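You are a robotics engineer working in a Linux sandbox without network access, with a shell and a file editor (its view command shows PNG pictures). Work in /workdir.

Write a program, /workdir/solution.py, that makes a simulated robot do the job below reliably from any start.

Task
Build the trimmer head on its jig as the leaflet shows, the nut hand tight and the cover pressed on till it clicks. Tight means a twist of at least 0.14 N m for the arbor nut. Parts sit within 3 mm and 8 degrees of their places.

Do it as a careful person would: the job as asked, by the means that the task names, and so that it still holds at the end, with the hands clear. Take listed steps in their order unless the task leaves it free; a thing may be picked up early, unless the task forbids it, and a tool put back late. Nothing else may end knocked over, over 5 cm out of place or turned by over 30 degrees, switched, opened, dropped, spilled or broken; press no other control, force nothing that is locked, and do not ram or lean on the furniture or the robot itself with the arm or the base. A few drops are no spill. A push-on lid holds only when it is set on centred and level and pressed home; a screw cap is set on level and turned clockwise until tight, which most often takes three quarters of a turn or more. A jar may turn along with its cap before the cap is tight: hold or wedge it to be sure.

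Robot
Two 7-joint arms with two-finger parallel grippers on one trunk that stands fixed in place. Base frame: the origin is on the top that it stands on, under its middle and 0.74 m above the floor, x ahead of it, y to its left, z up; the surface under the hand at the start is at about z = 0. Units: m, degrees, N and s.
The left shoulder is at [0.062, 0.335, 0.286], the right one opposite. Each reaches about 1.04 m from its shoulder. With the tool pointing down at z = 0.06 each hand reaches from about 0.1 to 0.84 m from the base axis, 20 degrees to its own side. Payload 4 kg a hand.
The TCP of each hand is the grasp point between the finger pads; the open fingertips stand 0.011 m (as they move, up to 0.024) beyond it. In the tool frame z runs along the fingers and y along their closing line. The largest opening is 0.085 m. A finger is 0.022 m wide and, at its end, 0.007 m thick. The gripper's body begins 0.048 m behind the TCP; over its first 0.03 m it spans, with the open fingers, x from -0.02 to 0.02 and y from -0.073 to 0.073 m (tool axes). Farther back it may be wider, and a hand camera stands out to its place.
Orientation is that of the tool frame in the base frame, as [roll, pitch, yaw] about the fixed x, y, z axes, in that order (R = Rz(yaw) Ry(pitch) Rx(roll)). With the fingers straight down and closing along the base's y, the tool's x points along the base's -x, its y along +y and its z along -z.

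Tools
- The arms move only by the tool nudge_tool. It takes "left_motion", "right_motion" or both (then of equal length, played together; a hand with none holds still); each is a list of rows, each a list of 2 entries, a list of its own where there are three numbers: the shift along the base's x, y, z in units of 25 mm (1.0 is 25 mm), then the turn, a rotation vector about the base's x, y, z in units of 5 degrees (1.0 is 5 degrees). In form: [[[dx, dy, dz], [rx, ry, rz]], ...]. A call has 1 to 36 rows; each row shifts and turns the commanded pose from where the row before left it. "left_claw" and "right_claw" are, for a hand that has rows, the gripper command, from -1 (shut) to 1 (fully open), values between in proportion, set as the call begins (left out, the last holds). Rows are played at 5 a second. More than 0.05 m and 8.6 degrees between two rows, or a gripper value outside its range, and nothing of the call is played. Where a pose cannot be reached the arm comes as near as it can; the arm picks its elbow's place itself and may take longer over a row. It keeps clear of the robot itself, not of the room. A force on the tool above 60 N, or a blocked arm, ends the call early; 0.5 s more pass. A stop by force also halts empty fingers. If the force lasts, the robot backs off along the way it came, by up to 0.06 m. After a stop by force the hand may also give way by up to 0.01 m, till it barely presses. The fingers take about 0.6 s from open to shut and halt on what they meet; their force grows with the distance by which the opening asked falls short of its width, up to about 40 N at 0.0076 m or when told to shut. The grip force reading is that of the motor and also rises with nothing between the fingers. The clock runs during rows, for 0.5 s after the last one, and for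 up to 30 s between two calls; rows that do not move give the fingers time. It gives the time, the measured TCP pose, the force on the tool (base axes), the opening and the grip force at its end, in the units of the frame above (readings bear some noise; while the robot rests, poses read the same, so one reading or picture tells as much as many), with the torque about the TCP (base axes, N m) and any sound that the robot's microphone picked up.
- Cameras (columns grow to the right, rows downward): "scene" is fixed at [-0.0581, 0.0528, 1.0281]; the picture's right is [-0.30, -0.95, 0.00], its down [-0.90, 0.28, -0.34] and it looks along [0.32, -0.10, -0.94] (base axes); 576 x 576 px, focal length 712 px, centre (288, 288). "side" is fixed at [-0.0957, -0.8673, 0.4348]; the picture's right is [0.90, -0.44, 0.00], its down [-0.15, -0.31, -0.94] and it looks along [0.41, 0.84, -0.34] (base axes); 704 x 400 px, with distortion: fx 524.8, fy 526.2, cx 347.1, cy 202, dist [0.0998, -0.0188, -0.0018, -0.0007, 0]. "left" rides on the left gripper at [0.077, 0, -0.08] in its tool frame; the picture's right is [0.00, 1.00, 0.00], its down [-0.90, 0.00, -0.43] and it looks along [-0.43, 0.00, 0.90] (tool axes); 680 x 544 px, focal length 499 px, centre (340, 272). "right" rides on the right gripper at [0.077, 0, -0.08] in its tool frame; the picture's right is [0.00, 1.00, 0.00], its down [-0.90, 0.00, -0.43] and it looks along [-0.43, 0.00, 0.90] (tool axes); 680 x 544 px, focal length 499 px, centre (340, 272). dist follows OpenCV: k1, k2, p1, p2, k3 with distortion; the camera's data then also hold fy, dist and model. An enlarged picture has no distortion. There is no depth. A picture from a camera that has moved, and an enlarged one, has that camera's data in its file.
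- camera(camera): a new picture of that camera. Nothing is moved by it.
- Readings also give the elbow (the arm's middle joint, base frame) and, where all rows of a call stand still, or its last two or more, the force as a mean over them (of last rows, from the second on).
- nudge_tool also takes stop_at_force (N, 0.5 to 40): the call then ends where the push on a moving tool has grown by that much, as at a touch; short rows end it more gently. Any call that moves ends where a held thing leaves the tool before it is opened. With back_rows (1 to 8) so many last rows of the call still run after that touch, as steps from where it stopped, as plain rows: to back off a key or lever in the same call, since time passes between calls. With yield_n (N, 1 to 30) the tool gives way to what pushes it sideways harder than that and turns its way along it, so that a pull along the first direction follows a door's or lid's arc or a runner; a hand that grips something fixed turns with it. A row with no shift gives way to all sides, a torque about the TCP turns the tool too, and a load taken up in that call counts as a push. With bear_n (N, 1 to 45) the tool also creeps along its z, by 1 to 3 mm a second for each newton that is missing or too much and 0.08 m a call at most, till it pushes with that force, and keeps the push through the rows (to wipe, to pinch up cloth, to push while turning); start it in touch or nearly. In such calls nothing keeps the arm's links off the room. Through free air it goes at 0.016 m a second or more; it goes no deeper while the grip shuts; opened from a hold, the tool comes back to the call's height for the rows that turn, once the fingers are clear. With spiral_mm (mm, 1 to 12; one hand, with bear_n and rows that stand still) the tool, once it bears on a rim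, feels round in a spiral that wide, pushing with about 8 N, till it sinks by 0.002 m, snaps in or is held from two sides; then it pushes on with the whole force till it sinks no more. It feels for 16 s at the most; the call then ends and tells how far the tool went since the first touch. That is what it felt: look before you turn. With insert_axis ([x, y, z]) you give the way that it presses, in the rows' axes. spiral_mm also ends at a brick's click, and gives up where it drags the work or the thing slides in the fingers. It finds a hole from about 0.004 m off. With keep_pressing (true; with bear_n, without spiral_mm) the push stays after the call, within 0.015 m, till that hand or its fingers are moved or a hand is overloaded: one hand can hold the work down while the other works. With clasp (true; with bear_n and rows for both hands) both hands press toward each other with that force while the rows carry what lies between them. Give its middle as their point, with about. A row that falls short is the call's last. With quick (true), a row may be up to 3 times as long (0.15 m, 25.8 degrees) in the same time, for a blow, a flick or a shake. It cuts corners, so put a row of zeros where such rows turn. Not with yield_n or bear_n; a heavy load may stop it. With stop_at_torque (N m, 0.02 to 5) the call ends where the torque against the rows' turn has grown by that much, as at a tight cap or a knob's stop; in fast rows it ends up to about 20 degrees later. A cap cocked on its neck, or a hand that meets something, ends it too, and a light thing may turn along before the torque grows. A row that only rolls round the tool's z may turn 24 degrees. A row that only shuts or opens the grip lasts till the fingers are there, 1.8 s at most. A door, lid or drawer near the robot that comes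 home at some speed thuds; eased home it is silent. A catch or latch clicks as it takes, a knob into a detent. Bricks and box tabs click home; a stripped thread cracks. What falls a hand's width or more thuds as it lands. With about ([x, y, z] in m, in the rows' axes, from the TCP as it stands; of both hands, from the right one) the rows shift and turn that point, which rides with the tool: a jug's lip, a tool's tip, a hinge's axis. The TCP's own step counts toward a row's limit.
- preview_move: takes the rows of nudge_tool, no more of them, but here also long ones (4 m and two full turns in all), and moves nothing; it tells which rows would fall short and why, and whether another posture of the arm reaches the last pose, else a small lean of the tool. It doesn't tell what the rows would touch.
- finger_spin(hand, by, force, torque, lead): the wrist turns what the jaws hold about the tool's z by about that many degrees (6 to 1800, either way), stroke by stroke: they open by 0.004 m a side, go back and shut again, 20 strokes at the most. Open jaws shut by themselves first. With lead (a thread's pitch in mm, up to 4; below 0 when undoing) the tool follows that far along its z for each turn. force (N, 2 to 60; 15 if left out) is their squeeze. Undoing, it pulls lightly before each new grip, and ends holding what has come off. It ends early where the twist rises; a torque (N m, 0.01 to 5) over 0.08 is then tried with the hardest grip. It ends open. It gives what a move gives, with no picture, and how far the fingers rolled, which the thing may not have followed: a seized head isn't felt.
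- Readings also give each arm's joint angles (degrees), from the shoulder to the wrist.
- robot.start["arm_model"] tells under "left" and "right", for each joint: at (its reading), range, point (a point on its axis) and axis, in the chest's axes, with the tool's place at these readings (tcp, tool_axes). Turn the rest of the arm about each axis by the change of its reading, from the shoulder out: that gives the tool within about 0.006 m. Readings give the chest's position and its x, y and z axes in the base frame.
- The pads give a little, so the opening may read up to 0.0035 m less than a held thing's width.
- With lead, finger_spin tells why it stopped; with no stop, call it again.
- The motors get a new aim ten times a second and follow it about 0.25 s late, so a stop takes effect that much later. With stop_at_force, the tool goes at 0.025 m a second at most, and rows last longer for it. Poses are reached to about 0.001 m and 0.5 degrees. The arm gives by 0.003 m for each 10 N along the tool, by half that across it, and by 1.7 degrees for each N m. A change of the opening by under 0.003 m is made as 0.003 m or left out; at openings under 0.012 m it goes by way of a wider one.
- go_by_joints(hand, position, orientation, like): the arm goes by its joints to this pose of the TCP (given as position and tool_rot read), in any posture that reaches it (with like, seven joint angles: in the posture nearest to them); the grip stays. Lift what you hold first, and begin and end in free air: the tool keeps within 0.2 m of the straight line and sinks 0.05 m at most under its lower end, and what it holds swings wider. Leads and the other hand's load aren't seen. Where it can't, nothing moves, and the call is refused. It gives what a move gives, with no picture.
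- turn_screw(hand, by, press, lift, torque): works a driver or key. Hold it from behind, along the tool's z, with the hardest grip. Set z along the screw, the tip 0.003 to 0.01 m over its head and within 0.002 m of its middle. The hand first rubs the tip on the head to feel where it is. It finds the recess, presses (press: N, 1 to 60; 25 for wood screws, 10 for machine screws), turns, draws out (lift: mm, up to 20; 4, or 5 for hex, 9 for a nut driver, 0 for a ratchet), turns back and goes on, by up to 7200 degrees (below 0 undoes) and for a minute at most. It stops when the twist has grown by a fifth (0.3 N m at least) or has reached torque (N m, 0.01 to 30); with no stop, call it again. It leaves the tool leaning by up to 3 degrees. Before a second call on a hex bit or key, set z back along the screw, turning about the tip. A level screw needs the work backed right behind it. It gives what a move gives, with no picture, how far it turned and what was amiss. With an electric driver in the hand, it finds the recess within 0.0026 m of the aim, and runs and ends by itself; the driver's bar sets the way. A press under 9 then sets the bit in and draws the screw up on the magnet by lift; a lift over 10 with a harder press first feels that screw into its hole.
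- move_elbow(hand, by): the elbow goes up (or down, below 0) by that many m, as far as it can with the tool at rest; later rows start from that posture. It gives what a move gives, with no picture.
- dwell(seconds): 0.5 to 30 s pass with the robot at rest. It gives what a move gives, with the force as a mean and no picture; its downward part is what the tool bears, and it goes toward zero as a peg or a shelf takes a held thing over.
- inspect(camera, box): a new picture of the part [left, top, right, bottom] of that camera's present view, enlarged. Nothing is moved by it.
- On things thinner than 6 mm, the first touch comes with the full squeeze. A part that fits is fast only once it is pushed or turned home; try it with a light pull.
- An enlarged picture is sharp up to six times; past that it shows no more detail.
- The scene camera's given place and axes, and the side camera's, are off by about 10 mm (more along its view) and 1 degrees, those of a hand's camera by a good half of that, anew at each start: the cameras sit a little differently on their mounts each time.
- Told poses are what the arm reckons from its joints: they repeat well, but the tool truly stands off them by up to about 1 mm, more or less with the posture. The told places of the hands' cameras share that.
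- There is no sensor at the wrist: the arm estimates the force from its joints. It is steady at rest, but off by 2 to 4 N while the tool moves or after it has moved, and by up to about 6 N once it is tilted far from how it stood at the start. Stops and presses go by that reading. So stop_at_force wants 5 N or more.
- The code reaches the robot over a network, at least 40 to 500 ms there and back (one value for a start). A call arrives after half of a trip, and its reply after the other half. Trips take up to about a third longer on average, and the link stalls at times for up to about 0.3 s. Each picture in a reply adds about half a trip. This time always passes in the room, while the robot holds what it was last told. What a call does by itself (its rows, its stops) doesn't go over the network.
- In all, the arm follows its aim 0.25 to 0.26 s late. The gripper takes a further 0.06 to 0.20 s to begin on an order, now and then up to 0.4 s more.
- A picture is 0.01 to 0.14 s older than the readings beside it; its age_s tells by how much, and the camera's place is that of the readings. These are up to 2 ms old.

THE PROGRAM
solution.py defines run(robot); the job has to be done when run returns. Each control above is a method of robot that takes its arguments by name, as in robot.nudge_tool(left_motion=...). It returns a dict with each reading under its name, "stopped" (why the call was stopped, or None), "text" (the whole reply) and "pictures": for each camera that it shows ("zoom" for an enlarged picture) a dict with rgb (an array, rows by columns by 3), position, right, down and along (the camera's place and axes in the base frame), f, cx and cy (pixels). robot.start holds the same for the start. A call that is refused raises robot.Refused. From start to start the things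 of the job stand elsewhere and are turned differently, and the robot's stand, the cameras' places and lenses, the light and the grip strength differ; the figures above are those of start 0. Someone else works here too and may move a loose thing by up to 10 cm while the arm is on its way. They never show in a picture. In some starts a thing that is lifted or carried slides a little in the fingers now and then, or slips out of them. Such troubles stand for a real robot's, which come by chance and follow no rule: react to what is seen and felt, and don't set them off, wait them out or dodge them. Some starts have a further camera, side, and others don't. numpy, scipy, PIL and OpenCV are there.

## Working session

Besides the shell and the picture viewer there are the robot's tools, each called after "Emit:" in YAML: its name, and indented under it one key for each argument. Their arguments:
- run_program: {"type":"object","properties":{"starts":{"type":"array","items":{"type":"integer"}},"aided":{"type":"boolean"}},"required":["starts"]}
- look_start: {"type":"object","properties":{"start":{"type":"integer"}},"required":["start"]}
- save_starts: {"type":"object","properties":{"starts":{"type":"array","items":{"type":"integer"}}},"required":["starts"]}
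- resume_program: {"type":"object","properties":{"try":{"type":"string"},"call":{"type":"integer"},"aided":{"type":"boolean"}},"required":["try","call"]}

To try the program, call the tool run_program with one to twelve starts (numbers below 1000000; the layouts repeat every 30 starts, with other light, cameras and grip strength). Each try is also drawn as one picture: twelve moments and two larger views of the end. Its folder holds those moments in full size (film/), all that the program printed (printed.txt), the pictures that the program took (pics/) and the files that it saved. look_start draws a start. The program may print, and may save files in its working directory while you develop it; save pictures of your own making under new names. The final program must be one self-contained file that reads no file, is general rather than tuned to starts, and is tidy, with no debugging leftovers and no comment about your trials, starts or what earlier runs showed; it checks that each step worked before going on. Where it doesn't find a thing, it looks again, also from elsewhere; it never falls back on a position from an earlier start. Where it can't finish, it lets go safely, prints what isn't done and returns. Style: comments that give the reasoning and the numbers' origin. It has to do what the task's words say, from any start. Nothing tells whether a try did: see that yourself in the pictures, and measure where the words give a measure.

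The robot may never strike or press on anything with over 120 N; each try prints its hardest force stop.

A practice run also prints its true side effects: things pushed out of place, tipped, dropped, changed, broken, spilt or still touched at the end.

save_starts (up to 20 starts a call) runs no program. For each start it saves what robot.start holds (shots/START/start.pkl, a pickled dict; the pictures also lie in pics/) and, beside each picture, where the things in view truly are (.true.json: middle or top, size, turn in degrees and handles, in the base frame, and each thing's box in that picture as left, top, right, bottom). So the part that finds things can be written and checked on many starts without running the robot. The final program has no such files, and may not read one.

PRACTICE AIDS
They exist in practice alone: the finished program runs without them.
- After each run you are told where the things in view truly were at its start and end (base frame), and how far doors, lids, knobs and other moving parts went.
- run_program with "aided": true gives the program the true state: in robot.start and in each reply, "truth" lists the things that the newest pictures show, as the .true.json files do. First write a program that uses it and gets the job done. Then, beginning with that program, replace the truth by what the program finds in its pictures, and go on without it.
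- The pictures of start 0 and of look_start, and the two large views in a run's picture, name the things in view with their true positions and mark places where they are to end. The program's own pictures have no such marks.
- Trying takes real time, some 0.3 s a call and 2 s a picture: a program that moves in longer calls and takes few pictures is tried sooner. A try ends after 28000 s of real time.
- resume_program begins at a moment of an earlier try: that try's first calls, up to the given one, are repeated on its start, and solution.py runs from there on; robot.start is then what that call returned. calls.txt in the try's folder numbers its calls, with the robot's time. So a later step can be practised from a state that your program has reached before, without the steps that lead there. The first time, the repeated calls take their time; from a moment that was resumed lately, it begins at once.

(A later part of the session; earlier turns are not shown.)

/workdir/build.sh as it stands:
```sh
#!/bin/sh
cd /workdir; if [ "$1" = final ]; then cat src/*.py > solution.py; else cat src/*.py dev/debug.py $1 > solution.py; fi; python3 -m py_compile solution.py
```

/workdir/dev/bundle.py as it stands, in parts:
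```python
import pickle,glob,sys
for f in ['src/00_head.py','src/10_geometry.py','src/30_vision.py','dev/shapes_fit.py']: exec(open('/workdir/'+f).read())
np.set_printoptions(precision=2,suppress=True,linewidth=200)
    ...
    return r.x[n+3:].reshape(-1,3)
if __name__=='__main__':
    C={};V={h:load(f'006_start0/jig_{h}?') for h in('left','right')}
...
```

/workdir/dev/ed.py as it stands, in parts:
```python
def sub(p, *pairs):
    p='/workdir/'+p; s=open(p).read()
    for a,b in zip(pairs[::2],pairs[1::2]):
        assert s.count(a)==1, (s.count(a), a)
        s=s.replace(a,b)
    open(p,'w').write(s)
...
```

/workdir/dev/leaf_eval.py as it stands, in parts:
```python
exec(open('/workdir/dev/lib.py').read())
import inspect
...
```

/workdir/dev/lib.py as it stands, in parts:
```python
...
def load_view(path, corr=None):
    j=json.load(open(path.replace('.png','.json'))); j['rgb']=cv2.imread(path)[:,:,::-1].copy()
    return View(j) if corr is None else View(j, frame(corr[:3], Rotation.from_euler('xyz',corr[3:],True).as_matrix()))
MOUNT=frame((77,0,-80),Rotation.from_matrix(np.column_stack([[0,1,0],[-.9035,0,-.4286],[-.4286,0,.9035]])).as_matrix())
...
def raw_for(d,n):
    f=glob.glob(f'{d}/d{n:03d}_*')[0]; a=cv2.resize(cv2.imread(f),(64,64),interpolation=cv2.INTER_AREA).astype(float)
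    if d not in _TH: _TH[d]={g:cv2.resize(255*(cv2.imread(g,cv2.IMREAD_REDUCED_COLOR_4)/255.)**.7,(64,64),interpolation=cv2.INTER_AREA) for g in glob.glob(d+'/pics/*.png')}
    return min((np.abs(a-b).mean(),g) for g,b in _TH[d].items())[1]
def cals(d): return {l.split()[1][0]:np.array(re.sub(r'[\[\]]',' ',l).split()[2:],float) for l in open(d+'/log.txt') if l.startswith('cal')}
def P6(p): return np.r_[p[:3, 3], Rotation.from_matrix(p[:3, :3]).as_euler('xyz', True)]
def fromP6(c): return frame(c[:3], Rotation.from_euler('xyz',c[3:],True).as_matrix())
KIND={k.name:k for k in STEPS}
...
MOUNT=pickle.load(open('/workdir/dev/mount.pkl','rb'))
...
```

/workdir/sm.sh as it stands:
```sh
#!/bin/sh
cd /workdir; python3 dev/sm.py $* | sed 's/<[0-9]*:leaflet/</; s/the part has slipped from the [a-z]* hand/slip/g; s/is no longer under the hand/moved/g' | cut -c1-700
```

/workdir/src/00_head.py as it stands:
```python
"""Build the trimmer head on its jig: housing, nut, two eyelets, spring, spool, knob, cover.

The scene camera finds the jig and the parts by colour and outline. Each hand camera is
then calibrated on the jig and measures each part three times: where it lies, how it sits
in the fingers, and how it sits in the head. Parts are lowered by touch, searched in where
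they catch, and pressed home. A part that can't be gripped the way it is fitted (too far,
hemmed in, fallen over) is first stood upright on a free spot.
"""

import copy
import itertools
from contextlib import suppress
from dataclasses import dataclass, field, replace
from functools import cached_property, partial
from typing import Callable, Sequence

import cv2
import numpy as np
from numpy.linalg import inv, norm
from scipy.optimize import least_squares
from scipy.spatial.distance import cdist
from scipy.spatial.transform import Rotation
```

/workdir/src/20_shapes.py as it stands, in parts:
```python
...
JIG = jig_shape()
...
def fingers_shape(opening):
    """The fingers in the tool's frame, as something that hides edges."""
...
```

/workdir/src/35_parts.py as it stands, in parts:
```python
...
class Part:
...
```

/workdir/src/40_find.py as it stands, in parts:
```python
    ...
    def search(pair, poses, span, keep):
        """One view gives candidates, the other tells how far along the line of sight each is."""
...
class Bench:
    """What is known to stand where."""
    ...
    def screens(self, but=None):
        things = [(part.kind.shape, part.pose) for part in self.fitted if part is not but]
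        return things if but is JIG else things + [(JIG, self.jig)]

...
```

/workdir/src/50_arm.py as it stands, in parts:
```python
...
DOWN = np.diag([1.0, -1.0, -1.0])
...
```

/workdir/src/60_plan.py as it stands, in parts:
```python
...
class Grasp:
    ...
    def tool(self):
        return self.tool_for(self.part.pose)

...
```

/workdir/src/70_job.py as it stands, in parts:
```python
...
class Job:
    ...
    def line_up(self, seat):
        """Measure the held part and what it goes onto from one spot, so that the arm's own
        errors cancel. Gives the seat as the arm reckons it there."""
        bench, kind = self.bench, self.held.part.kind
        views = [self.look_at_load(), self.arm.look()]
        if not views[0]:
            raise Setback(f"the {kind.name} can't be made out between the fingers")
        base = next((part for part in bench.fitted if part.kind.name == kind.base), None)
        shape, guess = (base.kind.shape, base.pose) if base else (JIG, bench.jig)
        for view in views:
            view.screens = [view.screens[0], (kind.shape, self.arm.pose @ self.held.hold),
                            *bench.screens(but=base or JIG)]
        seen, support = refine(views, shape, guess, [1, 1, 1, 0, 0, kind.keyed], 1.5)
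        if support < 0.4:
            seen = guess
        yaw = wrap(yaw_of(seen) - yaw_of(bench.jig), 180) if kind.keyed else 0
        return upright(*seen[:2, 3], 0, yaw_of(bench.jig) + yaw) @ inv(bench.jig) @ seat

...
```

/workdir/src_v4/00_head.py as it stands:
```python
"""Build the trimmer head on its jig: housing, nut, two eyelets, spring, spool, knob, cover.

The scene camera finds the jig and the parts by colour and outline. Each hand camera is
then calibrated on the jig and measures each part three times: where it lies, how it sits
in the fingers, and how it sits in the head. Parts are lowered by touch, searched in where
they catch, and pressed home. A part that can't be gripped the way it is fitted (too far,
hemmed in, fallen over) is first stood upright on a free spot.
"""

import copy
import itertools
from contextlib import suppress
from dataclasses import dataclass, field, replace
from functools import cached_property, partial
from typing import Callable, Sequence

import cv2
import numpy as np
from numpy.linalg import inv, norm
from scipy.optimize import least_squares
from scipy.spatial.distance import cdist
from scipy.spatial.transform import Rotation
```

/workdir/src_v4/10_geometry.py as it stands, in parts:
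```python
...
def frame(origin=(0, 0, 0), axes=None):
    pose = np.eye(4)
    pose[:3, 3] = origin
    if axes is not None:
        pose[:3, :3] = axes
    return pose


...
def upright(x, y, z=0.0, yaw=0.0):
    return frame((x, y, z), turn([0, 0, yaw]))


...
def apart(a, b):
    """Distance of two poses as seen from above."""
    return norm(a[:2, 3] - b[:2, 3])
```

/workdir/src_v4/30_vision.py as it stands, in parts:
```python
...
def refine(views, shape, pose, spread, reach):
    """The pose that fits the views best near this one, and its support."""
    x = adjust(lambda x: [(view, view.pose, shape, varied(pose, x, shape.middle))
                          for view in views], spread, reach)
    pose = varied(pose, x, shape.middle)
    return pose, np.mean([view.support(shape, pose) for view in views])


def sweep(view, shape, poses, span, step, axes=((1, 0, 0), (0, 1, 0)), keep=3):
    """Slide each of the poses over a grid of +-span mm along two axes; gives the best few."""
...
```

```bash
cd /workdir && ls runs/050_start154/pics | sed -n 1,12p; nproc; cat > dev/lu.py <<'EOF'
exec(open('/workdir/dev/lib.py').read())
from multiprocessing import Pool
def nums(s): return np.array(re.findall(r'-?\d+\.?\d*', s), float)
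def cases(d):
    cal=cals(d); jig=None; fitted=[]; kind=None; out=[]
    for l in open(d+'/log.txt'):
        if l.startswith('cal'): jig=fromP6(cal[l.split()[1][0]][6:])
        elif l.startswith('grasp'): kind=KIND[l.split()[1]]
        elif l.startswith('. '): side=l.split()[1]; w=float(re.search(r' w(-?[\d.]+)',l).group(1))
        elif l.startswith('load'): load=nums(l[l.index('['):l.index(']')]); n=int(l.split('#')[1])
        elif l.startswith('fit check_seated'): last=nums(l[l.index('['):l.index(']')])
        elif l.startswith('FITTED'):
            k=KIND[l.split()[1]]; fitted.append(Part(k,upright(last[0],last[1],k.seats[0][1],last[5])))
        elif l.startswith('seat') and len(load)==6: out.append((kind,side,w,load,n,list(fitted),jig,cal[side][:6],nums(l)))
    return out
def build(d,c):
    kind,side,w,load,n,fitted,jig,cal,seat=c
    f=raw_for(d,n); allp=sorted(glob.glob(d+'/pics/*.png')); g=allp[allp.index(f)+1]
    views=[load_view(f,cal),load_view(g,cal)]; tool=views[1].told@inv(MOUNT)
    b=Bench([np.array([62,335,286.]),np.array([62,-335,286.])]); b.jig=jig; b.fitted=fitted
    base=next((p for p in fitted if p.kind.name==kind.base),None)
    shape,guess=(base.kind.shape,base.pose) if base else (JIG,jig)
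    for v in views: v.screens=[(fingers_shape(w),tool),(kind.shape,tool@frame(axes=DOWN)@fromP6(load)),*b.screens(but=base or JIG)]
    return views,shape,guess
def work(d):
    cv2.setNumThreads(1); res=[]
    for c in cases(d):
        kind=c[0]; views,shape,guess=build(d,c); sp=[1,1,1,0,0,kind.keyed]
        p0,s0=refine(views,shape,guess,sp,1.5); t=time.process_time()
        fits=[(p0,s0)]+[refine(views,shape,p,sp,1.5) for p in sweep(views[1],shape,[guess],4,0.5,keep=2)]
        p1,s1=max(fits,key=lambda f:f[1]); t=time.process_time()-t
        res.append((d,kind.name,c[4],(p0-guess)[:3,3],s0,(p1-guess)[:3,3],s1,t))
    return res
if __name__=='__main__':
    ds=sorted(sum((glob.glob(f'/workdir/runs/{r}*') for r in sys.argv[1:]),[]))
    R=sum(Pool(4).map(work,ds),[]); pickle.dump(R,open('/tmp/lu.pkl','wb'))
    for r in R:
        if norm((r[3]-r[5])[:2])>0.4 or r[6]<0.5: print(r[0][-12:],*r[1:4],'%.2f'%r[4],r[5],'%.2f'%r[6])
    for k in KIND:
        s=np.array([(r[4],r[6],r[7],norm(r[5][:2])) for r in R if r[1]==k]); print(k,len(s),'min',s.min(0),'med',np.median(s,0),'max',s.max(0))
EOF
time python3 dev/lu.py 047 050 052
```

```text
000_left.json
000_left.png
000_right.json
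000_right.png
000_scene.json
000_scene.png
000_side.json
000_side.png
009_scene.json
009_scene.png
012_left.json
012_left.png
2
047_start140 housing 6 [0.12 0.31 0.2 ] 0.86 [ 3.6   0.29 -0.06] 0.89
047_start140 nut 11 [-0.25  0.29 -0.42] 0.42 [ 0.81  0.3  -0.53] 0.45
047_start141 nut 10 [ 0.65 -0.39  0.61] 0.35 [ 0.64 -0.51  0.59] 0.39
047_start142 nut 17 [0.5  0.05 0.07] 0.43 [1.35 0.05 0.05] 0.46
047_start143 housing 5 [-0.04 -0.09  0.68] 0.96 [-0.06 -2.48  0.65] 0.98
047_start144 housing 8 [ 0.43 -0.25  0.22] 0.90 [ 0.49 -2.62  0.25] 0.94
047_start145 housing 5 [-0.03 -0.15  0.07] 0.78 [3.57 1.01 0.33] 0.81
047_start145 eyelet 15 [-0.24  1.33  0.17] 0.21 [-0.51  2.14 -0.5 ] 0.71
047_start145 knob 43 [-0.13 -0.27 -0.2 ] 0.17 [ 0.19  2.32 -0.33] 0.77
047_start145 cover 48 [-0.    0.61  0.94] 0.43 [-0.15  2.14 -0.53] 0.56
047_start147 housing 8 [ 0.14 -0.18  0.12] 0.82 [ 1.17 -0.17  0.11] 1.00
047_start147 nut 13 [-0.01 -0.13  0.07] 0.45 [-0.01 -0.13  0.07] 0.45
047_start148 housing 5 [ 0.06 -0.07  0.13] 0.73 [-0.46 -0.71  0.25] 0.91
047_start148 nut 10 [-0.41 -0.33 -0.14] 0.43 [0.48 0.76 0.87] 0.44
050_start153 housing 5 [ 0.1  -0.06  0.24] 0.68 [-0.53  0.44  0.62] 0.81
050_start153 nut 10 [-0.31  0.19 -0.09] 0.35 [-0.31  0.19 -0.09] 0.35
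050_start154 nut 11 [ 0.94  0.46 -0.15] 0.32 [ 1.75  1.7  -0.08] 0.59
050_start154 eyelet 16 [-0.66 -1.27 -0.  ] 0.34 [1.45 1.84 0.01] 0.75
050_start154 eyelet 26 [ 0.21  0.84 -0.23] 0.17 [ 1.09  2.18 -0.45] 0.70
050_start154 eyelet 27 [ 0.48  1.67 -0.46] 0.22 [ 1.06  2.24 -0.4 ] 0.74
050_start154 eyelet 28 [-0.45  0.16  0.04] 0.09 [ 1.05  2.2  -0.3 ] 0.66
050_start154 spring 37 [-0.04 -0.21  0.94] 0.18 [ 1.04  1.89 -0.21] 0.71
050_start155 housing 6 [-0.29  0.89  0.37] 0.08 [-0.29  0.89  0.37] 0.08
050_start156 nut 10 [0.34 0.2  0.23] 0.45 [0.34 0.2  0.23] 0.45
050_start157 nut 16 [-0.07 -0.63  0.14] 0.39 [-0.   -0.77  0.36] 0.42
050_start158 housing 5 [-0.07 -0.26  0.77] 0.66 [ 2.02 -0.23  0.71] 0.78
050_start158 nut 10 [-0.45 -0.47  0.02] 0.32 [ 0.44 -0.47 -0.21] 0.37
050_start159 housing 18 [ 0.12 -0.06  0.38] 0.48 [0.4  0.62 0.26] 0.80
050_start159 nut 23 [ 0.13  0.16 -0.11] 0.42 [ 0.13  0.16 -0.11] 0.42
050_start160 housing 10 [-0.07  0.57  0.16] 0.74 [-0.02  1.83  0.1 ] 0.84
050_start160 nut 15 [0.44 0.95 0.1 ] 0.30 [0.92 1.6  0.02] 0.33
050_start161 nut 10 [-0.32 -0.48  0.08] 0.43 [-0.32 -0.48  0.08] 0.43
050_start162 nut 16 [-0.12 -0.1   0.08] 0.47 [-0.12 -0.1   0.08] 0.47
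050_start163 housing 5 [-0.02 -0.09  0.19] 0.72 [ 0.55 -0.9   0.23] 0.77
052_start155 nut 13 [-0.01 -0.45  0.09] 0.46 [-0.01 -0.45  0.09] 0.46
052_start155 cover 43 [ 1.36 -0.65 -0.62] 0.64 [ 1.78 -1.14 -0.9 ] 0.73
052_start164 nut 13 [ 0.63 -0.24  0.31] 0.41 [ 0.63 -0.24  0.31] 0.41
052_start165 nut 10 [ 0.51 -0.03 -0.39] 0.38 [0.49 0.97 0.68] 0.48
052_start166 housing 5 [0.72 0.11 0.21] 0.68 [ 2.22 -0.59  0.07] 0.88
052_start166 nut 10 [ 0.29 -0.3  -0.26] 0.42 [ 0.88 -0.31 -0.17] 0.44
052_start167 nut 10 [ 0.13 -0.74 -0.11] 0.45 [ 0.13 -0.74 -0.11] 0.45
052_start168 housing 5 [ 0.02 -0.04  1.29] 0.79 [ 2.19 -0.72  0.28] 0.88
052_start168 nut 10 [-0.01 -0.44  0.1 ] 0.29 [2.56 0.56 0.54] 0.36
052_start170 housing 5 [ 0.52 -0.41  0.49] 0.91 [-0.45 -0.43  0.37] 0.92
052_start170 nut 10 [ 0.59 -0.13  0.02] 0.42 [ 0.61 -0.13 -0.03] 0.43
052_start171 nut 10 [-0.04 -0.25  0.52] 0.45 [-0.04 -0.25  0.52] 0.45
052_start173 housing 5 [-0.63 -0.27  0.08] 0.72 [-1.55 -1.33 -0.06] 0.89
052_start173 eyelet 15 [ 0.6   0.09 -1.03] 0.27 [ 0.6   0.09 -1.03] 0.27
052_start173 spool 34 [ 1.29  0.13 -0.39] 0.40 [ 1.37  0.14 -0.3 ] 0.40
052_start174 housing 6 [ 0.25 -0.35  0.22] 0.72 [ 0.05 -1.94  0.54] 0.85
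052_start174 nut 11 [ 0.24 -0.06  0.19] 0.45 [ 0.24 -0.06  0.19] 0.45
052_start179 nut 10 [ 0.02 -0.24  0.14] 0.48 [ 0.02 -0.24  0.14] 0.48
housing 36 min [0.08 0.08 0.   0.07] med [0.81 0.87 0.05 0.73] max [1.   1.   0.05 3.71]
nut 35 min [0.29 0.33 0.05 0.12] med [0.45 0.45 0.05 0.57] max [0.6  0.6  0.06 2.63]
eyelet 72 min [0.09 0.27 0.05 0.04] med [0.74 0.74 0.06 0.82] max [0.86 0.86 0.07 2.47]
spring 35 min [0.18 0.59 0.06 0.09] med [0.73 0.74 0.07 0.57] max [0.85 0.85 0.09 2.16]
spool 35 min [0.4  0.4  0.07 0.22] med [0.73 0.73 0.07 0.92] max [0.84 0.84 0.08 2.12]
knob 35 min [0.17 0.59 0.05 0.03] med [0.7  0.72 0.06 0.38] max [0.81 0.81 0.06 2.33]
cover 36 min [0.43 0.56 0.07 0.12] med [0.77 0.77 0.08 0.46] max [0.89 0.89 0.09 2.14]
real	0m48.953s
user	1m28.228s
sys	0m2.944s
```

```bash
cd /workdir && cp -r src src_v5 && python3 - <<'EOF'
exec(open('dev/ed.py').read())
sub('src/70_job.py', '''        seen, support = refine(views, shape, guess, [1, 1, 1, 0, 0, kind.keyed], 1.5)
        if support < 0.4:
            seen = guess
''', '''        # What the other arm has measured may seem off by both arms' errors. A fit that far from
        # the guess needs more support, as a straight edge fits anywhere along itself.
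        for pose in [guess, *sweep(views[1], shape, [guess], 4, 0.5)]:
            seen, support = refine(views, shape, pose, [1, 1, 1, 0, 0, kind.keyed], 1.5)
            if support > 0.4 + apart(pose, guess) / 20:
                break
        else:
            seen = guess
''')
sub('src/00_head.py', '''hemmed in, fallen over) is first stood upright on a free spot.
''', '''hemmed in, fallen over) is first stood upright on a free spot; one that lies upside down
is passed from hand to hand.
''')
EOF
./build.sh && python3 dev/lint.py | tail -5
```

```text
undefined set()
local solid {'x'}
local solid {'y', 'x'}
local solid {'y', 'x'}
local solid {'y', 'x'}
```

Emit:
run_program:
  starts: [184,180,181,182,183,185,186,187,188,189,190,191]

```text
start 184: the program ran to its end; ended at 690 s after 310 calls; force stops 0; side effects: none; picture: runs/053_start184/film.png
truly, at the start (base frame, m): head housing middle [0.175, 0.109, 0.018], turned -165.0 degrees; line eyelet middle [0.401, 0.013, 0.008], turned 46.0 degrees; line eyelet middle [0.222, -0.083, 0.008], turned 59.0 degrees; head spring middle [0.251, 0.379, 0.012], turned -115.0 degrees; wound spool middle [0.34, -0.173, 0.018], turned -85.0 degrees; bump knob middle [0.2, -0.177, 0.014], turned -3.0 degrees; arbor nut middle [0.232, -0.282, 0.008], turned -88.0 degrees; head cover middle [0.345, -0.394, 0.01], turned -160.0 degrees; leaflet middle [0.569, 0.073, 0.133], turned -99.0 degrees
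truly, at the end (base frame, m): head housing middle [0.305, -0.05, 0.063], turned -90.0 degrees; line eyelet middle [0.305, -0.002, 0.073], turned 90.0 degrees; line eyelet middle [0.305, -0.098, 0.073], turned 90.0 degrees; head spring middle [0.305, -0.05, 0.061], turned -115.0 degrees; wound spool middle [0.305, -0.051, 0.071], turned -85.0 degrees; bump knob middle [0.305, -0.051, 0.092], turned -2.0 degrees; arbor nut middle [0.305, -0.05, 0.061], turned -92.0 degrees; head cover middle [0.305, -0.05, 0.086], turned -160.0 degrees; leaflet middle [0.569, 0.073, 0.133], turned -99.0 degrees
The trimmer head is built.

start 180: the program ran to its end; ended at 788 s after 438 calls; force stops 0; side effects: none; picture: runs/053_start180/film.png
truly, at the start (base frame, m): head housing middle [0.246, 0.149, 0.018], turned 158.0 degrees; line eyelet middle [0.215, -0.301, 0.008], turned 174.0 degrees; line eyelet middle [0.383, 0.088, 0.008], turned 132.0 degrees; head spring middle [0.143, 0.293, 0.012], turned -135.0 degrees; wound spool middle [0.376, -0.213, 0.018], turned 178.0 degrees; bump knob middle [0.018, -0.218, 0.014], turned 175.0 degrees; arbor nut middle [0.217, -0.06, 0.008], turned -58.0 degrees; head cover middle [0.334, -0.405, 0.01], turned -83.0 degrees; leaflet middle [0.606, -0.108, 0.133], turned -91.0 degrees
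truly, at the end (base frame, m): head housing middle [0.305, -0.1, 0.063], turned -90.0 degrees; line eyelet middle [0.305, -0.147, 0.073], turned -90.0 degrees; line eyelet middle [0.305, -0.052, 0.073], turned 88.0 degrees; wound spool middle [0.306, -0.1, 0.071], turned 178.0 degrees; bump knob middle [0.306, -0.1, 0.092], turned 143.0 degrees; arbor nut middle [0.305, -0.1, 0.061], turned -84.0 degrees; head cover middle [0.305, -0.1, 0.086], turned -66.0 degrees; leaflet middle [0.606, -0.108, 0.133], turned -91.0 degrees
Trying again, as the part has slipped from the right hand.
Trying again, as the part has slipped from the left hand.
Trying again, as the part has slipped from the left hand.
Trying again, as the part has slipped from the right hand.
The trimmer head is built.

start 181: the program ran to its end; ended at 585 s after 293 calls; force stops 0; side effects: none; picture: runs/053_start181/film.png
truly, at the start (base frame, m): head housing middle [0.723, -0.032, 0.018], turned 120.0 degrees; line eyelet middle [0.478, -0.071, 0.008], turned 38.0 degrees; line eyelet middle [0.305, 0.093, 0.008], turned -122.0 degrees; head spring middle [0.688, 0.134, 0.012], turned -149.0 degrees; wound spool middle [0.388, 0.154, 0.018], turned -5.0 degrees; bump knob middle [0.579, 0.22, 0.014], turned -27.0 degrees; arbor nut middle [0.534, 0.151, 0.008], turned -84.0 degrees; head cover middle [0.197, 0.008, 0.01], turned 67.0 degrees; leaflet middle [0.63, -0.226, 0.133], turned 178.0 degrees
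truly, at the end (base frame, m): head housing middle [0.55, -0.005, 0.063], turned -180.0 degrees; line eyelet middle [0.597, -0.005, 0.073], turned 0.0 degrees; line eyelet middle [0.502, -0.005, 0.073], turned -180.0 degrees; head spring middle [0.55, -0.005, 0.061], turned -148.0 degrees; wound spool middle [0.55, -0.005, 0.071], turned -4.0 degrees; bump knob middle [0.551, -0.006, 0.091], turned -26.0 degrees; arbor nut middle [0.55, -0.005, 0.061], turned -94.0 degrees; head cover middle [0.55, -0.005, 0.086], turned 68.0 degrees; leaflet middle [0.63, -0.226, 0.133], turned 178.0 degrees
The trimmer head is built.

start 182: the program ran to its end; ended at 562 s after 271 calls; force stops 0; side effects: none; picture: runs/053_start182/film.png
truly, at the start (base frame, m): head housing middle [0.341, 0.262, 0.018], turned -124.0 degrees; line eyelet middle [0.167, -0.006, 0.008], turned 33.0 degrees; line eyelet middle [0.504, -0.088, 0.008], turned -149.0 degrees; head spring middle [0.236, 0.043, 0.012], turned -61.0 degrees; wound spool middle [0.353, -0.079, 0.018], turned -81.0 degrees; bump knob middle [0.163, -0.139, 0.014], turned -27.0 degrees; arbor nut middle [0.271, 0.131, 0.008], turned -12.0 degrees; head cover middle [0.378, -0.218, 0.01], turned -114.0 degrees; leaflet middle [0.655, 0.049, 0.133], turned -93.0 degrees
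truly, at the end (base frame, m): head housing middle [0.355, 0.05, 0.063], turned -89.0 degrees; line eyelet middle [0.354, 0.097, 0.073], turned 91.0 degrees; line eyelet middle [0.355, 0.002, 0.073], turned -89.0 degrees; head spring middle [0.355, 0.05, 0.061], turned -62.0 degrees; wound spool middle [0.355, 0.049, 0.071], turned -82.0 degrees; bump knob middle [0.355, 0.049, 0.091], turned -28.0 degrees; arbor nut middle [0.355, 0.05, 0.061], turned -17.0 degrees; head cover middle [0.355, 0.05, 0.086], turned -115.0 degrees
The trimmer head is built.

start 183: the program ran to its end; ended at 636 s after 303 calls; force stops 0; side effects: none; picture: runs/053_start183/film.png
truly, at the start (base frame, m): head housing middle [0.132, 0.018, 0.018], turned 180.0 degrees; line eyelet middle [0.303, -0.254, 0.008], turned 100.0 degrees; line eyelet middle [0.4, -0.178, 0.008], turned 56.0 degrees; head spring middle [0.447, 0.14, 0.012], turned 69.0 degrees; wound spool middle [0.436, -0.257, 0.018], turned -176.0 degrees; bump knob middle [0.46, -0.055, 0.014], turned -69.0 degrees; arbor nut middle [0.172, 0.191, 0.008], turned -35.0 degrees; head cover middle [0.253, -0.413, 0.01], turned 98.0 degrees; leaflet middle [0.651, -0.146, 0.133], turned -85.0 degrees
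truly, at the end (base frame, m): head housing middle [0.355, -0.1, 0.063], turned 90.0 degrees; line eyelet middle [0.354, -0.147, 0.073], turned 90.0 degrees; line eyelet middle [0.354, -0.053, 0.073], turned 90.0 degrees; head spring middle [0.355, -0.1, 0.061], turned 70.0 degrees; wound spool middle [0.354, -0.101, 0.071], turned -176.0 degrees; bump knob middle [0.355, -0.1, 0.091], turned -68.0 degrees; arbor nut middle [0.355, -0.1, 0.061], turned -40.0 degrees; head cover middle [0.355, -0.1, 0.086], turned 97.0 degrees; leaflet middle [0.651, -0.146, 0.133], turned -85.0 degrees
The trimmer head is built.

start 185: the program ran to its end; ended at 551 s after 278 calls; force stops 0; side effects: none; picture: runs/053_start185/film.png
truly, at the start (base frame, m): head housing middle [0.588, 0.052, 0.018], turned -29.0 degrees; line eyelet middle [0.141, -0.134, 0.008], turned 65.0 degrees; line eyelet middle [0.486, 0.187, 0.008], turned -40.0 degrees; head spring middle [0.667, 0.17, 0.012], turned -48.0 degrees; wound spool middle [0.222, -0.069, 0.018], turned 92.0 degrees; bump knob middle [0.351, 0.084, 0.014], turned 104.0 degrees; arbor nut middle [0.527, -0.172, 0.008], turned -112.0 degrees; head cover middle [0.199, 0.196, 0.01], turned -137.0 degrees; leaflet middle [0.522, -0.331, 0.133], turned -180.0 degrees
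truly, at the end (base frame, m): head housing middle [0.45, -0.005, 0.063], turned -1.0 degrees; line eyelet middle [0.402, -0.004, 0.073], turned 0.0 degrees; line eyelet middle [0.498, -0.006, 0.073], turned 179.0 degrees; head spring middle [0.449, -0.005, 0.061], turned -49.0 degrees; wound spool middle [0.449, -0.005, 0.071], turned 91.0 degrees; bump knob middle [0.45, -0.005, 0.091], turned 104.0 degrees; arbor nut middle [0.45, -0.005, 0.061], turned -108.0 degrees; head cover middle [0.45, -0.005, 0.086], turned -138.0 degrees; leaflet middle [0.522, -0.331, 0.133], turned -180.0 degrees
The trimmer head is built.

start 186: the program ran to its end; ended at 620 s after 299 calls; force stops 0; side effects: none; picture: runs/053_start186/film.png
truly, at the start (base frame, m): head housing middle [0.29, 0.117, 0.018], turned 158.0 degrees; line eyelet middle [0.278, -0.32, 0.008], turned -157.0 degrees; line eyelet middle [0.265, -0.017, 0.008], turned 125.0 degrees; head spring middle [0.213, -0.085, 0.012], turned -179.0 degrees; wound spool middle [0.228, -0.23, 0.018], turned -90.0 degrees; bump knob middle [0.298, -0.389, 0.014], turned 145.0 degrees; arbor nut middle [0.432, -0.128, 0.008], turned -157.0 degrees; head cover middle [0.483, -0.328, 0.01], turned -144.0 degrees; leaflet middle [0.668, -0.001, 0.133], turned -89.0 degrees
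truly, at the end (base frame, m): head housing middle [0.355, -0.05, 0.063], turned 90.0 degrees; line eyelet middle [0.355, -0.098, 0.073], turned -90.0 degrees; line eyelet middle [0.355, -0.002, 0.073], turned 91.0 degrees; head spring middle [0.355, -0.05, 0.061], turned -178.0 degrees; wound spool middle [0.355, -0.05, 0.071], turned -89.0 degrees; bump knob middle [0.355, -0.05, 0.091], turned 145.0 degrees; arbor nut middle [0.355, -0.05, 0.061], turned -153.0 degrees; head cover middle [0.355, -0.05, 0.086], turned -139.0 degrees
The trimmer head is built.

start 187: the program ran to its end; ended at 708 s after 344 calls; force stops 0; side effects: none; picture: runs/053_start187/film.png
truly, at the start (base frame, m): head housing middle [0.349, 0.228, 0.018], turned -32.0 degrees; line eyelet middle [0.441, -0.135, 0.008], turned 91.0 degrees; line eyelet middle [0.098, -0.058, 0.008], turned 135.0 degrees; head spring middle [0.149, 0.24, 0.012], turned -145.0 degrees; wound spool middle [0.167, -0.236, 0.018], turned 59.0 degrees; bump knob middle [0.247, 0.055, 0.014], turned -107.0 degrees; arbor nut middle [0.112, -0.003, 0.008], turned 47.0 degrees; head cover middle [0.427, -0.331, 0.01], turned -114.0 degrees; leaflet middle [0.617, 0.117, 0.133], turned -83.0 degrees
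truly, at the end (base frame, m): head housing middle [0.355, 0.0, 0.063], turned -90.0 degrees; line eyelet middle [0.355, -0.048, 0.073], turned 90.0 degrees; line eyelet middle [0.355, 0.047, 0.073], turned -90.0 degrees; head spring middle [0.355, -0.001, 0.061], turned -143.0 degrees; wound spool middle [0.355, 0.0, 0.071], turned 58.0 degrees; bump knob middle [0.356, 0.0, 0.091], turned -109.0 degrees; arbor nut middle [0.355, 0.0, 0.061], turned 71.0 degrees; head cover middle [0.355, 0.0, 0.086], turned -114.0 degrees; leaflet middle [0.617, 0.117, 0.133], turned -83.0 degrees
Trying again, as the part has slipped from the right hand.
Trying again, as the part has slipped from the right hand.
The trimmer head is built.

start 188: the program ran to its end; ended at 595 s after 298 calls; force stops 0; side effects: none; picture: runs/053_start188/film.png
truly, at the start (base frame, m): head housing middle [0.315, 0.227, 0.018], turned 104.0 degrees; line eyelet middle [0.237, 0.122, 0.008], turned 100.0 degrees; line eyelet middle [0.357, -0.176, 0.008], turned 94.0 degrees; head spring middle [0.054, 0.217, 0.012], turned 142.0 degrees; wound spool middle [0.225, -0.116, 0.018], turned 161.0 degrees; bump knob middle [0.233, -0.237, 0.014], turned -114.0 degrees; arbor nut middle [0.179, 0.246, 0.008], turned 33.0 degrees; head cover middle [0.406, -0.261, 0.01], turned 1.0 degrees; leaflet middle [0.548, 0.106, 0.133], turned -93.0 degrees
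truly, at the end (base frame, m): head housing middle [0.255, 0.05, 0.063], turned 91.0 degrees; line eyelet middle [0.254, 0.098, 0.073], turned 90.0 degrees; line eyelet middle [0.255, 0.003, 0.073], turned 91.0 degrees; head spring middle [0.255, 0.051, 0.061], turned 157.0 degrees; wound spool middle [0.255, 0.051, 0.071], turned 161.0 degrees; bump knob middle [0.255, 0.05, 0.091], turned -114.0 degrees; arbor nut middle [0.255, 0.05, 0.061], turned 27.0 degrees; head cover middle [0.255, 0.05, 0.086], turned 1.0 degrees; leaflet middle [0.548, 0.106, 0.133], turned -93.0 degrees
The trimmer head is built.

start 189: the program ran to its end; ended at 630 s after 295 calls; force stops 0; side effects: none; picture: runs/053_start189/film.png
truly, at the start (base frame, m): head housing middle [0.406, 0.262, 0.018], turned 132.0 degrees; line eyelet middle [0.237, -0.084, 0.008], turned -131.0 degrees; line eyelet middle [0.38, -0.164, 0.008], turned 45.0 degrees; head spring middle [0.223, 0.159, 0.012], turned 5.0 degrees; wound spool middle [0.414, -0.042, 0.018], turned 144.0 degrees; bump knob middle [0.272, -0.191, 0.014], turned -32.0 degrees; arbor nut middle [0.204, 0.246, 0.008], turned -179.0 degrees; head cover middle [0.517, -0.226, 0.01], turned -158.0 degrees; leaflet middle [0.635, 0.237, 0.133], turned -96.0 degrees
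truly, at the end (base frame, m): head housing middle [0.356, 0.1, 0.063], turned 90.0 degrees; line eyelet middle [0.355, 0.148, 0.073], turned -90.0 degrees; line eyelet middle [0.355, 0.053, 0.073], turned 90.0 degrees; head spring middle [0.356, 0.1, 0.061], turned 5.0 degrees; wound spool middle [0.356, 0.101, 0.071], turned 144.0 degrees; bump knob middle [0.356, 0.1, 0.091], turned -34.0 degrees; arbor nut middle [0.355, 0.1, 0.061], turned 178.0 degrees; head cover middle [0.356, 0.1, 0.086], turned -158.0 degrees; leaflet middle [0.635, 0.237, 0.133], turned -96.0 degrees
Trying again, as the knob is no longer under the hand.
The trimmer head is built.

start 190: the program ran to its end; ended at 747 s after 323 calls; force stops 0; side effects: none; picture: runs/053_start190/film.png
truly, at the start (base frame, m): head housing middle [0.888, 0.042, 0.018], turned -106.0 degrees; line eyelet middle [0.474, 0.223, 0.008], turned -19.0 degrees; line eyelet middle [0.519, 0.131, 0.008], turned 176.0 degrees; head spring middle [0.775, 0.18, 0.012], turned -76.0 degrees; wound spool middle [0.651, 0.094, 0.018], turned -27.0 degrees; bump knob middle [0.421, 0.003, 0.014], turned -50.0 degrees; arbor nut middle [0.66, -0.124, 0.008], turned 26.0 degrees; head cover middle [0.32, 0.233, 0.01], turned -101.0 degrees; leaflet middle [0.719, -0.286, 0.133], turned 169.0 degrees
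truly, at the end (base frame, m): head housing middle [0.55, -0.005, 0.063], turned 0.0 degrees; line eyelet middle [0.598, -0.005, 0.073], turned 0.0 degrees; line eyelet middle [0.502, -0.005, 0.073], turned 180.0 degrees; head spring middle [0.549, -0.005, 0.061], turned -69.0 degrees; wound spool middle [0.55, -0.005, 0.071], turned -25.0 degrees; bump knob middle [0.55, -0.005, 0.091], turned -51.0 degrees; arbor nut middle [0.55, -0.005, 0.061], turned 28.0 degrees; head cover middle [0.55, -0.005, 0.086], turned -100.0 degrees; leaflet middle [0.719, -0.286, 0.133], turned 169.0 degrees
Trying again, as the nut is no longer under the hand.
The trimmer head is built.

start 191: the program ran to its end; ended at 615 s after 289 calls; force stops 0; side effects: none; picture: runs/053_start191/film.png
truly, at the start (base frame, m): head housing middle [0.346, 0.364, 0.018], turned -154.0 degrees; line eyelet middle [0.315, 0.003, 0.008], turned 123.0 degrees; line eyelet middle [0.3, -0.157, 0.008], turned -141.0 degrees; head spring middle [0.311, 0.214, 0.012], turned -96.0 degrees; wound spool middle [0.177, 0.032, 0.018], turned -5.0 degrees; bump knob middle [0.131, -0.165, 0.014], turned -151.0 degrees; arbor nut middle [0.126, 0.143, 0.008], turned 112.0 degrees; head cover middle [0.485, -0.17, 0.01], turned -176.0 degrees; leaflet middle [0.592, 0.213, 0.133], turned -86.0 degrees
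truly, at the end (base frame, m): head housing middle [0.306, 0.1, 0.063], turned 90.0 degrees; line eyelet middle [0.305, 0.147, 0.073], turned 90.0 degrees; line eyelet middle [0.306, 0.052, 0.073], turned -89.0 degrees; head spring middle [0.306, 0.1, 0.061], turned -96.0 degrees; wound spool middle [0.306, 0.1, 0.071], turned -5.0 degrees; bump knob middle [0.306, 0.099, 0.091], turned -151.0 degrees; arbor nut middle [0.305, 0.1, 0.061], turned 101.0 degrees; head cover middle [0.306, 0.1, 0.086], turned -176.0 degrees; leaflet middle [0.592, 0.213, 0.133], turned -86.0 degrees
The trimmer head is built.
```

```bash
cd /workdir && ./sm.sh 053; grep -c "lowered False" runs/053*/log.txt | grep -v ":0"; grep -h "check_seated spring" runs/053_start180/log.txt runs/052_start167/log.txt runs/052_start170/log.txt; grep -n "SETBACK add\|thud\|left the tool" runs/053_start180/log.txt runs/053_start187/log.txt | cut -c1-260
```

```text
053_start180  < [ 607. -104.] 0 loose 7> hou:r4 | nut:r25 | eye:r7 [92:slip] x0/.91v94 eye:l28 [115:slip] x178/.78v83 eye:l16 | eye:r105 eye:r8 L.63 L.63 | spr:r115 spr:r5 | spo:l8 [245:slip] x0/.66v72 spo:l8 |~~ kno:l44 | cov:r19 [318:slip] x0/.80v76 cov:r20 *snap* |
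053_start181  < [ 634. -224.] -91 loose 8> hou:r12 SP | nut:l7 | eye:l7 L.64 SP | eye:l105 eye:l7 L.57 L.60 | spr:l4 | spo:l8 | kno:l4 L.64 | cov:l8 *snap* |
053_start182  < [654. 50.] -3 loose 8> hou:r4 | nut:r8 | eye:l7 | eye:l7 | spr:l5 | spo:r8 | kno:l9 | cov:l8 *snap* |
053_start183  < [ 651. -148.] 5 loose 8> hou:l5 | nut:r24 | eye:l8 | eye:l41 | spr:l4 | spo:r8 | kno:r4 | cov:r124 cov:r8 *snap* |
053_start184  < [570. 75.] -7 loose 8> hou:r4 | nut:l23 | eye:l21 | eye:l121 eye:l7 SP | spr:r114 spr:r5 | spo:l8 | kno:l12 | cov:r19 *snap* |
053_start185  < [ 527. -330.] -89 loose 8> hou:l4 SP | nut:r7 | eye:l8 | eye:l14 | spr:l4 | spo:l8 | kno:l4 | cov:r19 *snap* |
053_start186  < [668. 6.] 3 loose 8> hou:l4 | nut:l7 | eye:l21 | eye:l117 eye:l9 | spr:l4 | spo:l18 | kno:r113 kno:r5 | cov:r8 *snap* |
053_start187  < [613. 118.] 7 loose 8> hou:l4 L.63 L.57 | nut:r112 [67:slip] nut:r7 | eye:r8 | eye:l118 eye:l8 |~~~ spr:r32 *thud* [191:slip] spr:r4 | spo:l33 | kno:l4 | cov:r8 *snap* |
053_start188  < [547. 113.] -3 loose 8> hou:r4 | nut:r30~~~ | eye:r8 | eye:r130 eye:r8 |~~~ spr:r42 | spo:l8 | kno:l13 | cov:r8 *snap* |
053_start189  < [635. 240.] -5 loose 8> hou:l4 | nut:r26 SP | eye:l7 | eye:l8 | spr:r5 | spo:l8 | kno:l4 [195:the knob moved] kno:l4 | cov:r8 *snap* |
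053_start190  < [ 722. -286.] -100 loose 8> hou:l138 hou:l5 | nut:r7 [77:the nut moved] nut:r8 | eye:r8 SP | eye:l8 | spr:l109 spr:l4 | spo:l8 | kno:l4 SP | cov:r8 *snap* |
053_start191  < [583. 213.] 5 loose 8> hou:l5 | nut:r17 | eye:l7 | eye:l105 eye:l8 | spr:r4 | spo:r8 | kno:l19 | cov:r8 *snap* |
fit check_seated spring [304.9 -99.9 49.1 -1.5 -0.3 -90.3] 0.88 #49
fit check_seated spring [ 355. -50.5 48.6 0.5 -0. -149.8] 0.94 #44
fit check_seated spring [ 354.6 -100.2 49.1 0.2 -0.2 -179.6] 0.84 #30
runs/053_start180/log.txt:91:. r 328.4 travel/cruise [328. -12.7 124.7] h0 t0 F [ 1. 0. -1.] w0.0 {'stopped': 'stopped in row 9 (right hand): the held thing left the tool; the commanded pose is now the measured one'} J[ 50 28 1 108 0 45 -49] E-152
runs/053_start180/log.txt:92:SETBACK add the part has slipped from the right hand
runs/053_start180/log.txt:114:. l 386.3 travel/cruise [ 260.3 -224.5 73.5] h-29 t0 F [ 0. -0. 2.] w0.0 {'stopped': 'stopped in row 10 (left hand): the held thing left the tool; the commanded pose is now the measured one'} J[ 75 51 11 72 -10 58 -34] E-320
runs/053_start180/log.txt:115:SETBACK add the part has slipped from the left hand
runs/053_start180/log.txt:244:. l 593.5 add/move [ 375.1 -211.6 93.7] h-60 t0 F [ 0. -1. 1.] w0.0 {'stopped': 'stopped in row 5 (left hand): the held thing left the tool; the commanded pose is now the measured one'}
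runs/053_start180/log.txt:245:SETBACK add the part has slipped from the left hand
runs/053_start180/log.txt:317:. r 713.2 add/move [ 335.1 -405.2 74.9] h-15 t0 F [-1. -0. -1.] w6.4 {'stopped': 'stopped in row 5 (right hand): the held thing left the tool; the commanded pose is now the measured one'}
runs/053_start180/log.txt:318:SETBACK add the part has slipped from the right hand
runs/053_start187/log.txt:66:. r 167.7 travel/cruise [150.5 105.5 72.5] h29 t16 F [ 1. -1. 1.] w0.0 {'stopped': 'stopped in row 6 (right hand): the held thing left the tool; the commanded pose is now the measured one'} J[ 53 47 -30 92 12 56 -55] E-245
runs/053_start187/log.txt:67:SETBACK add the part has slipped from the right hand
runs/053_start187/log.txt:190:. r 530.9 travel/cruise [244.2 128.5 153.8] h15 t0 F [ 0. -0. -1.] w0.0 {'stopped': 'stopped in row 11 (right hand): the held thing left the tool; the commanded pose is now the measured one', 'heard': 'thud'} J[ 62 34 -9 90 6 56 -
runs/053_start187/log.txt:191:SETBACK add the part has slipped from the right hand
```

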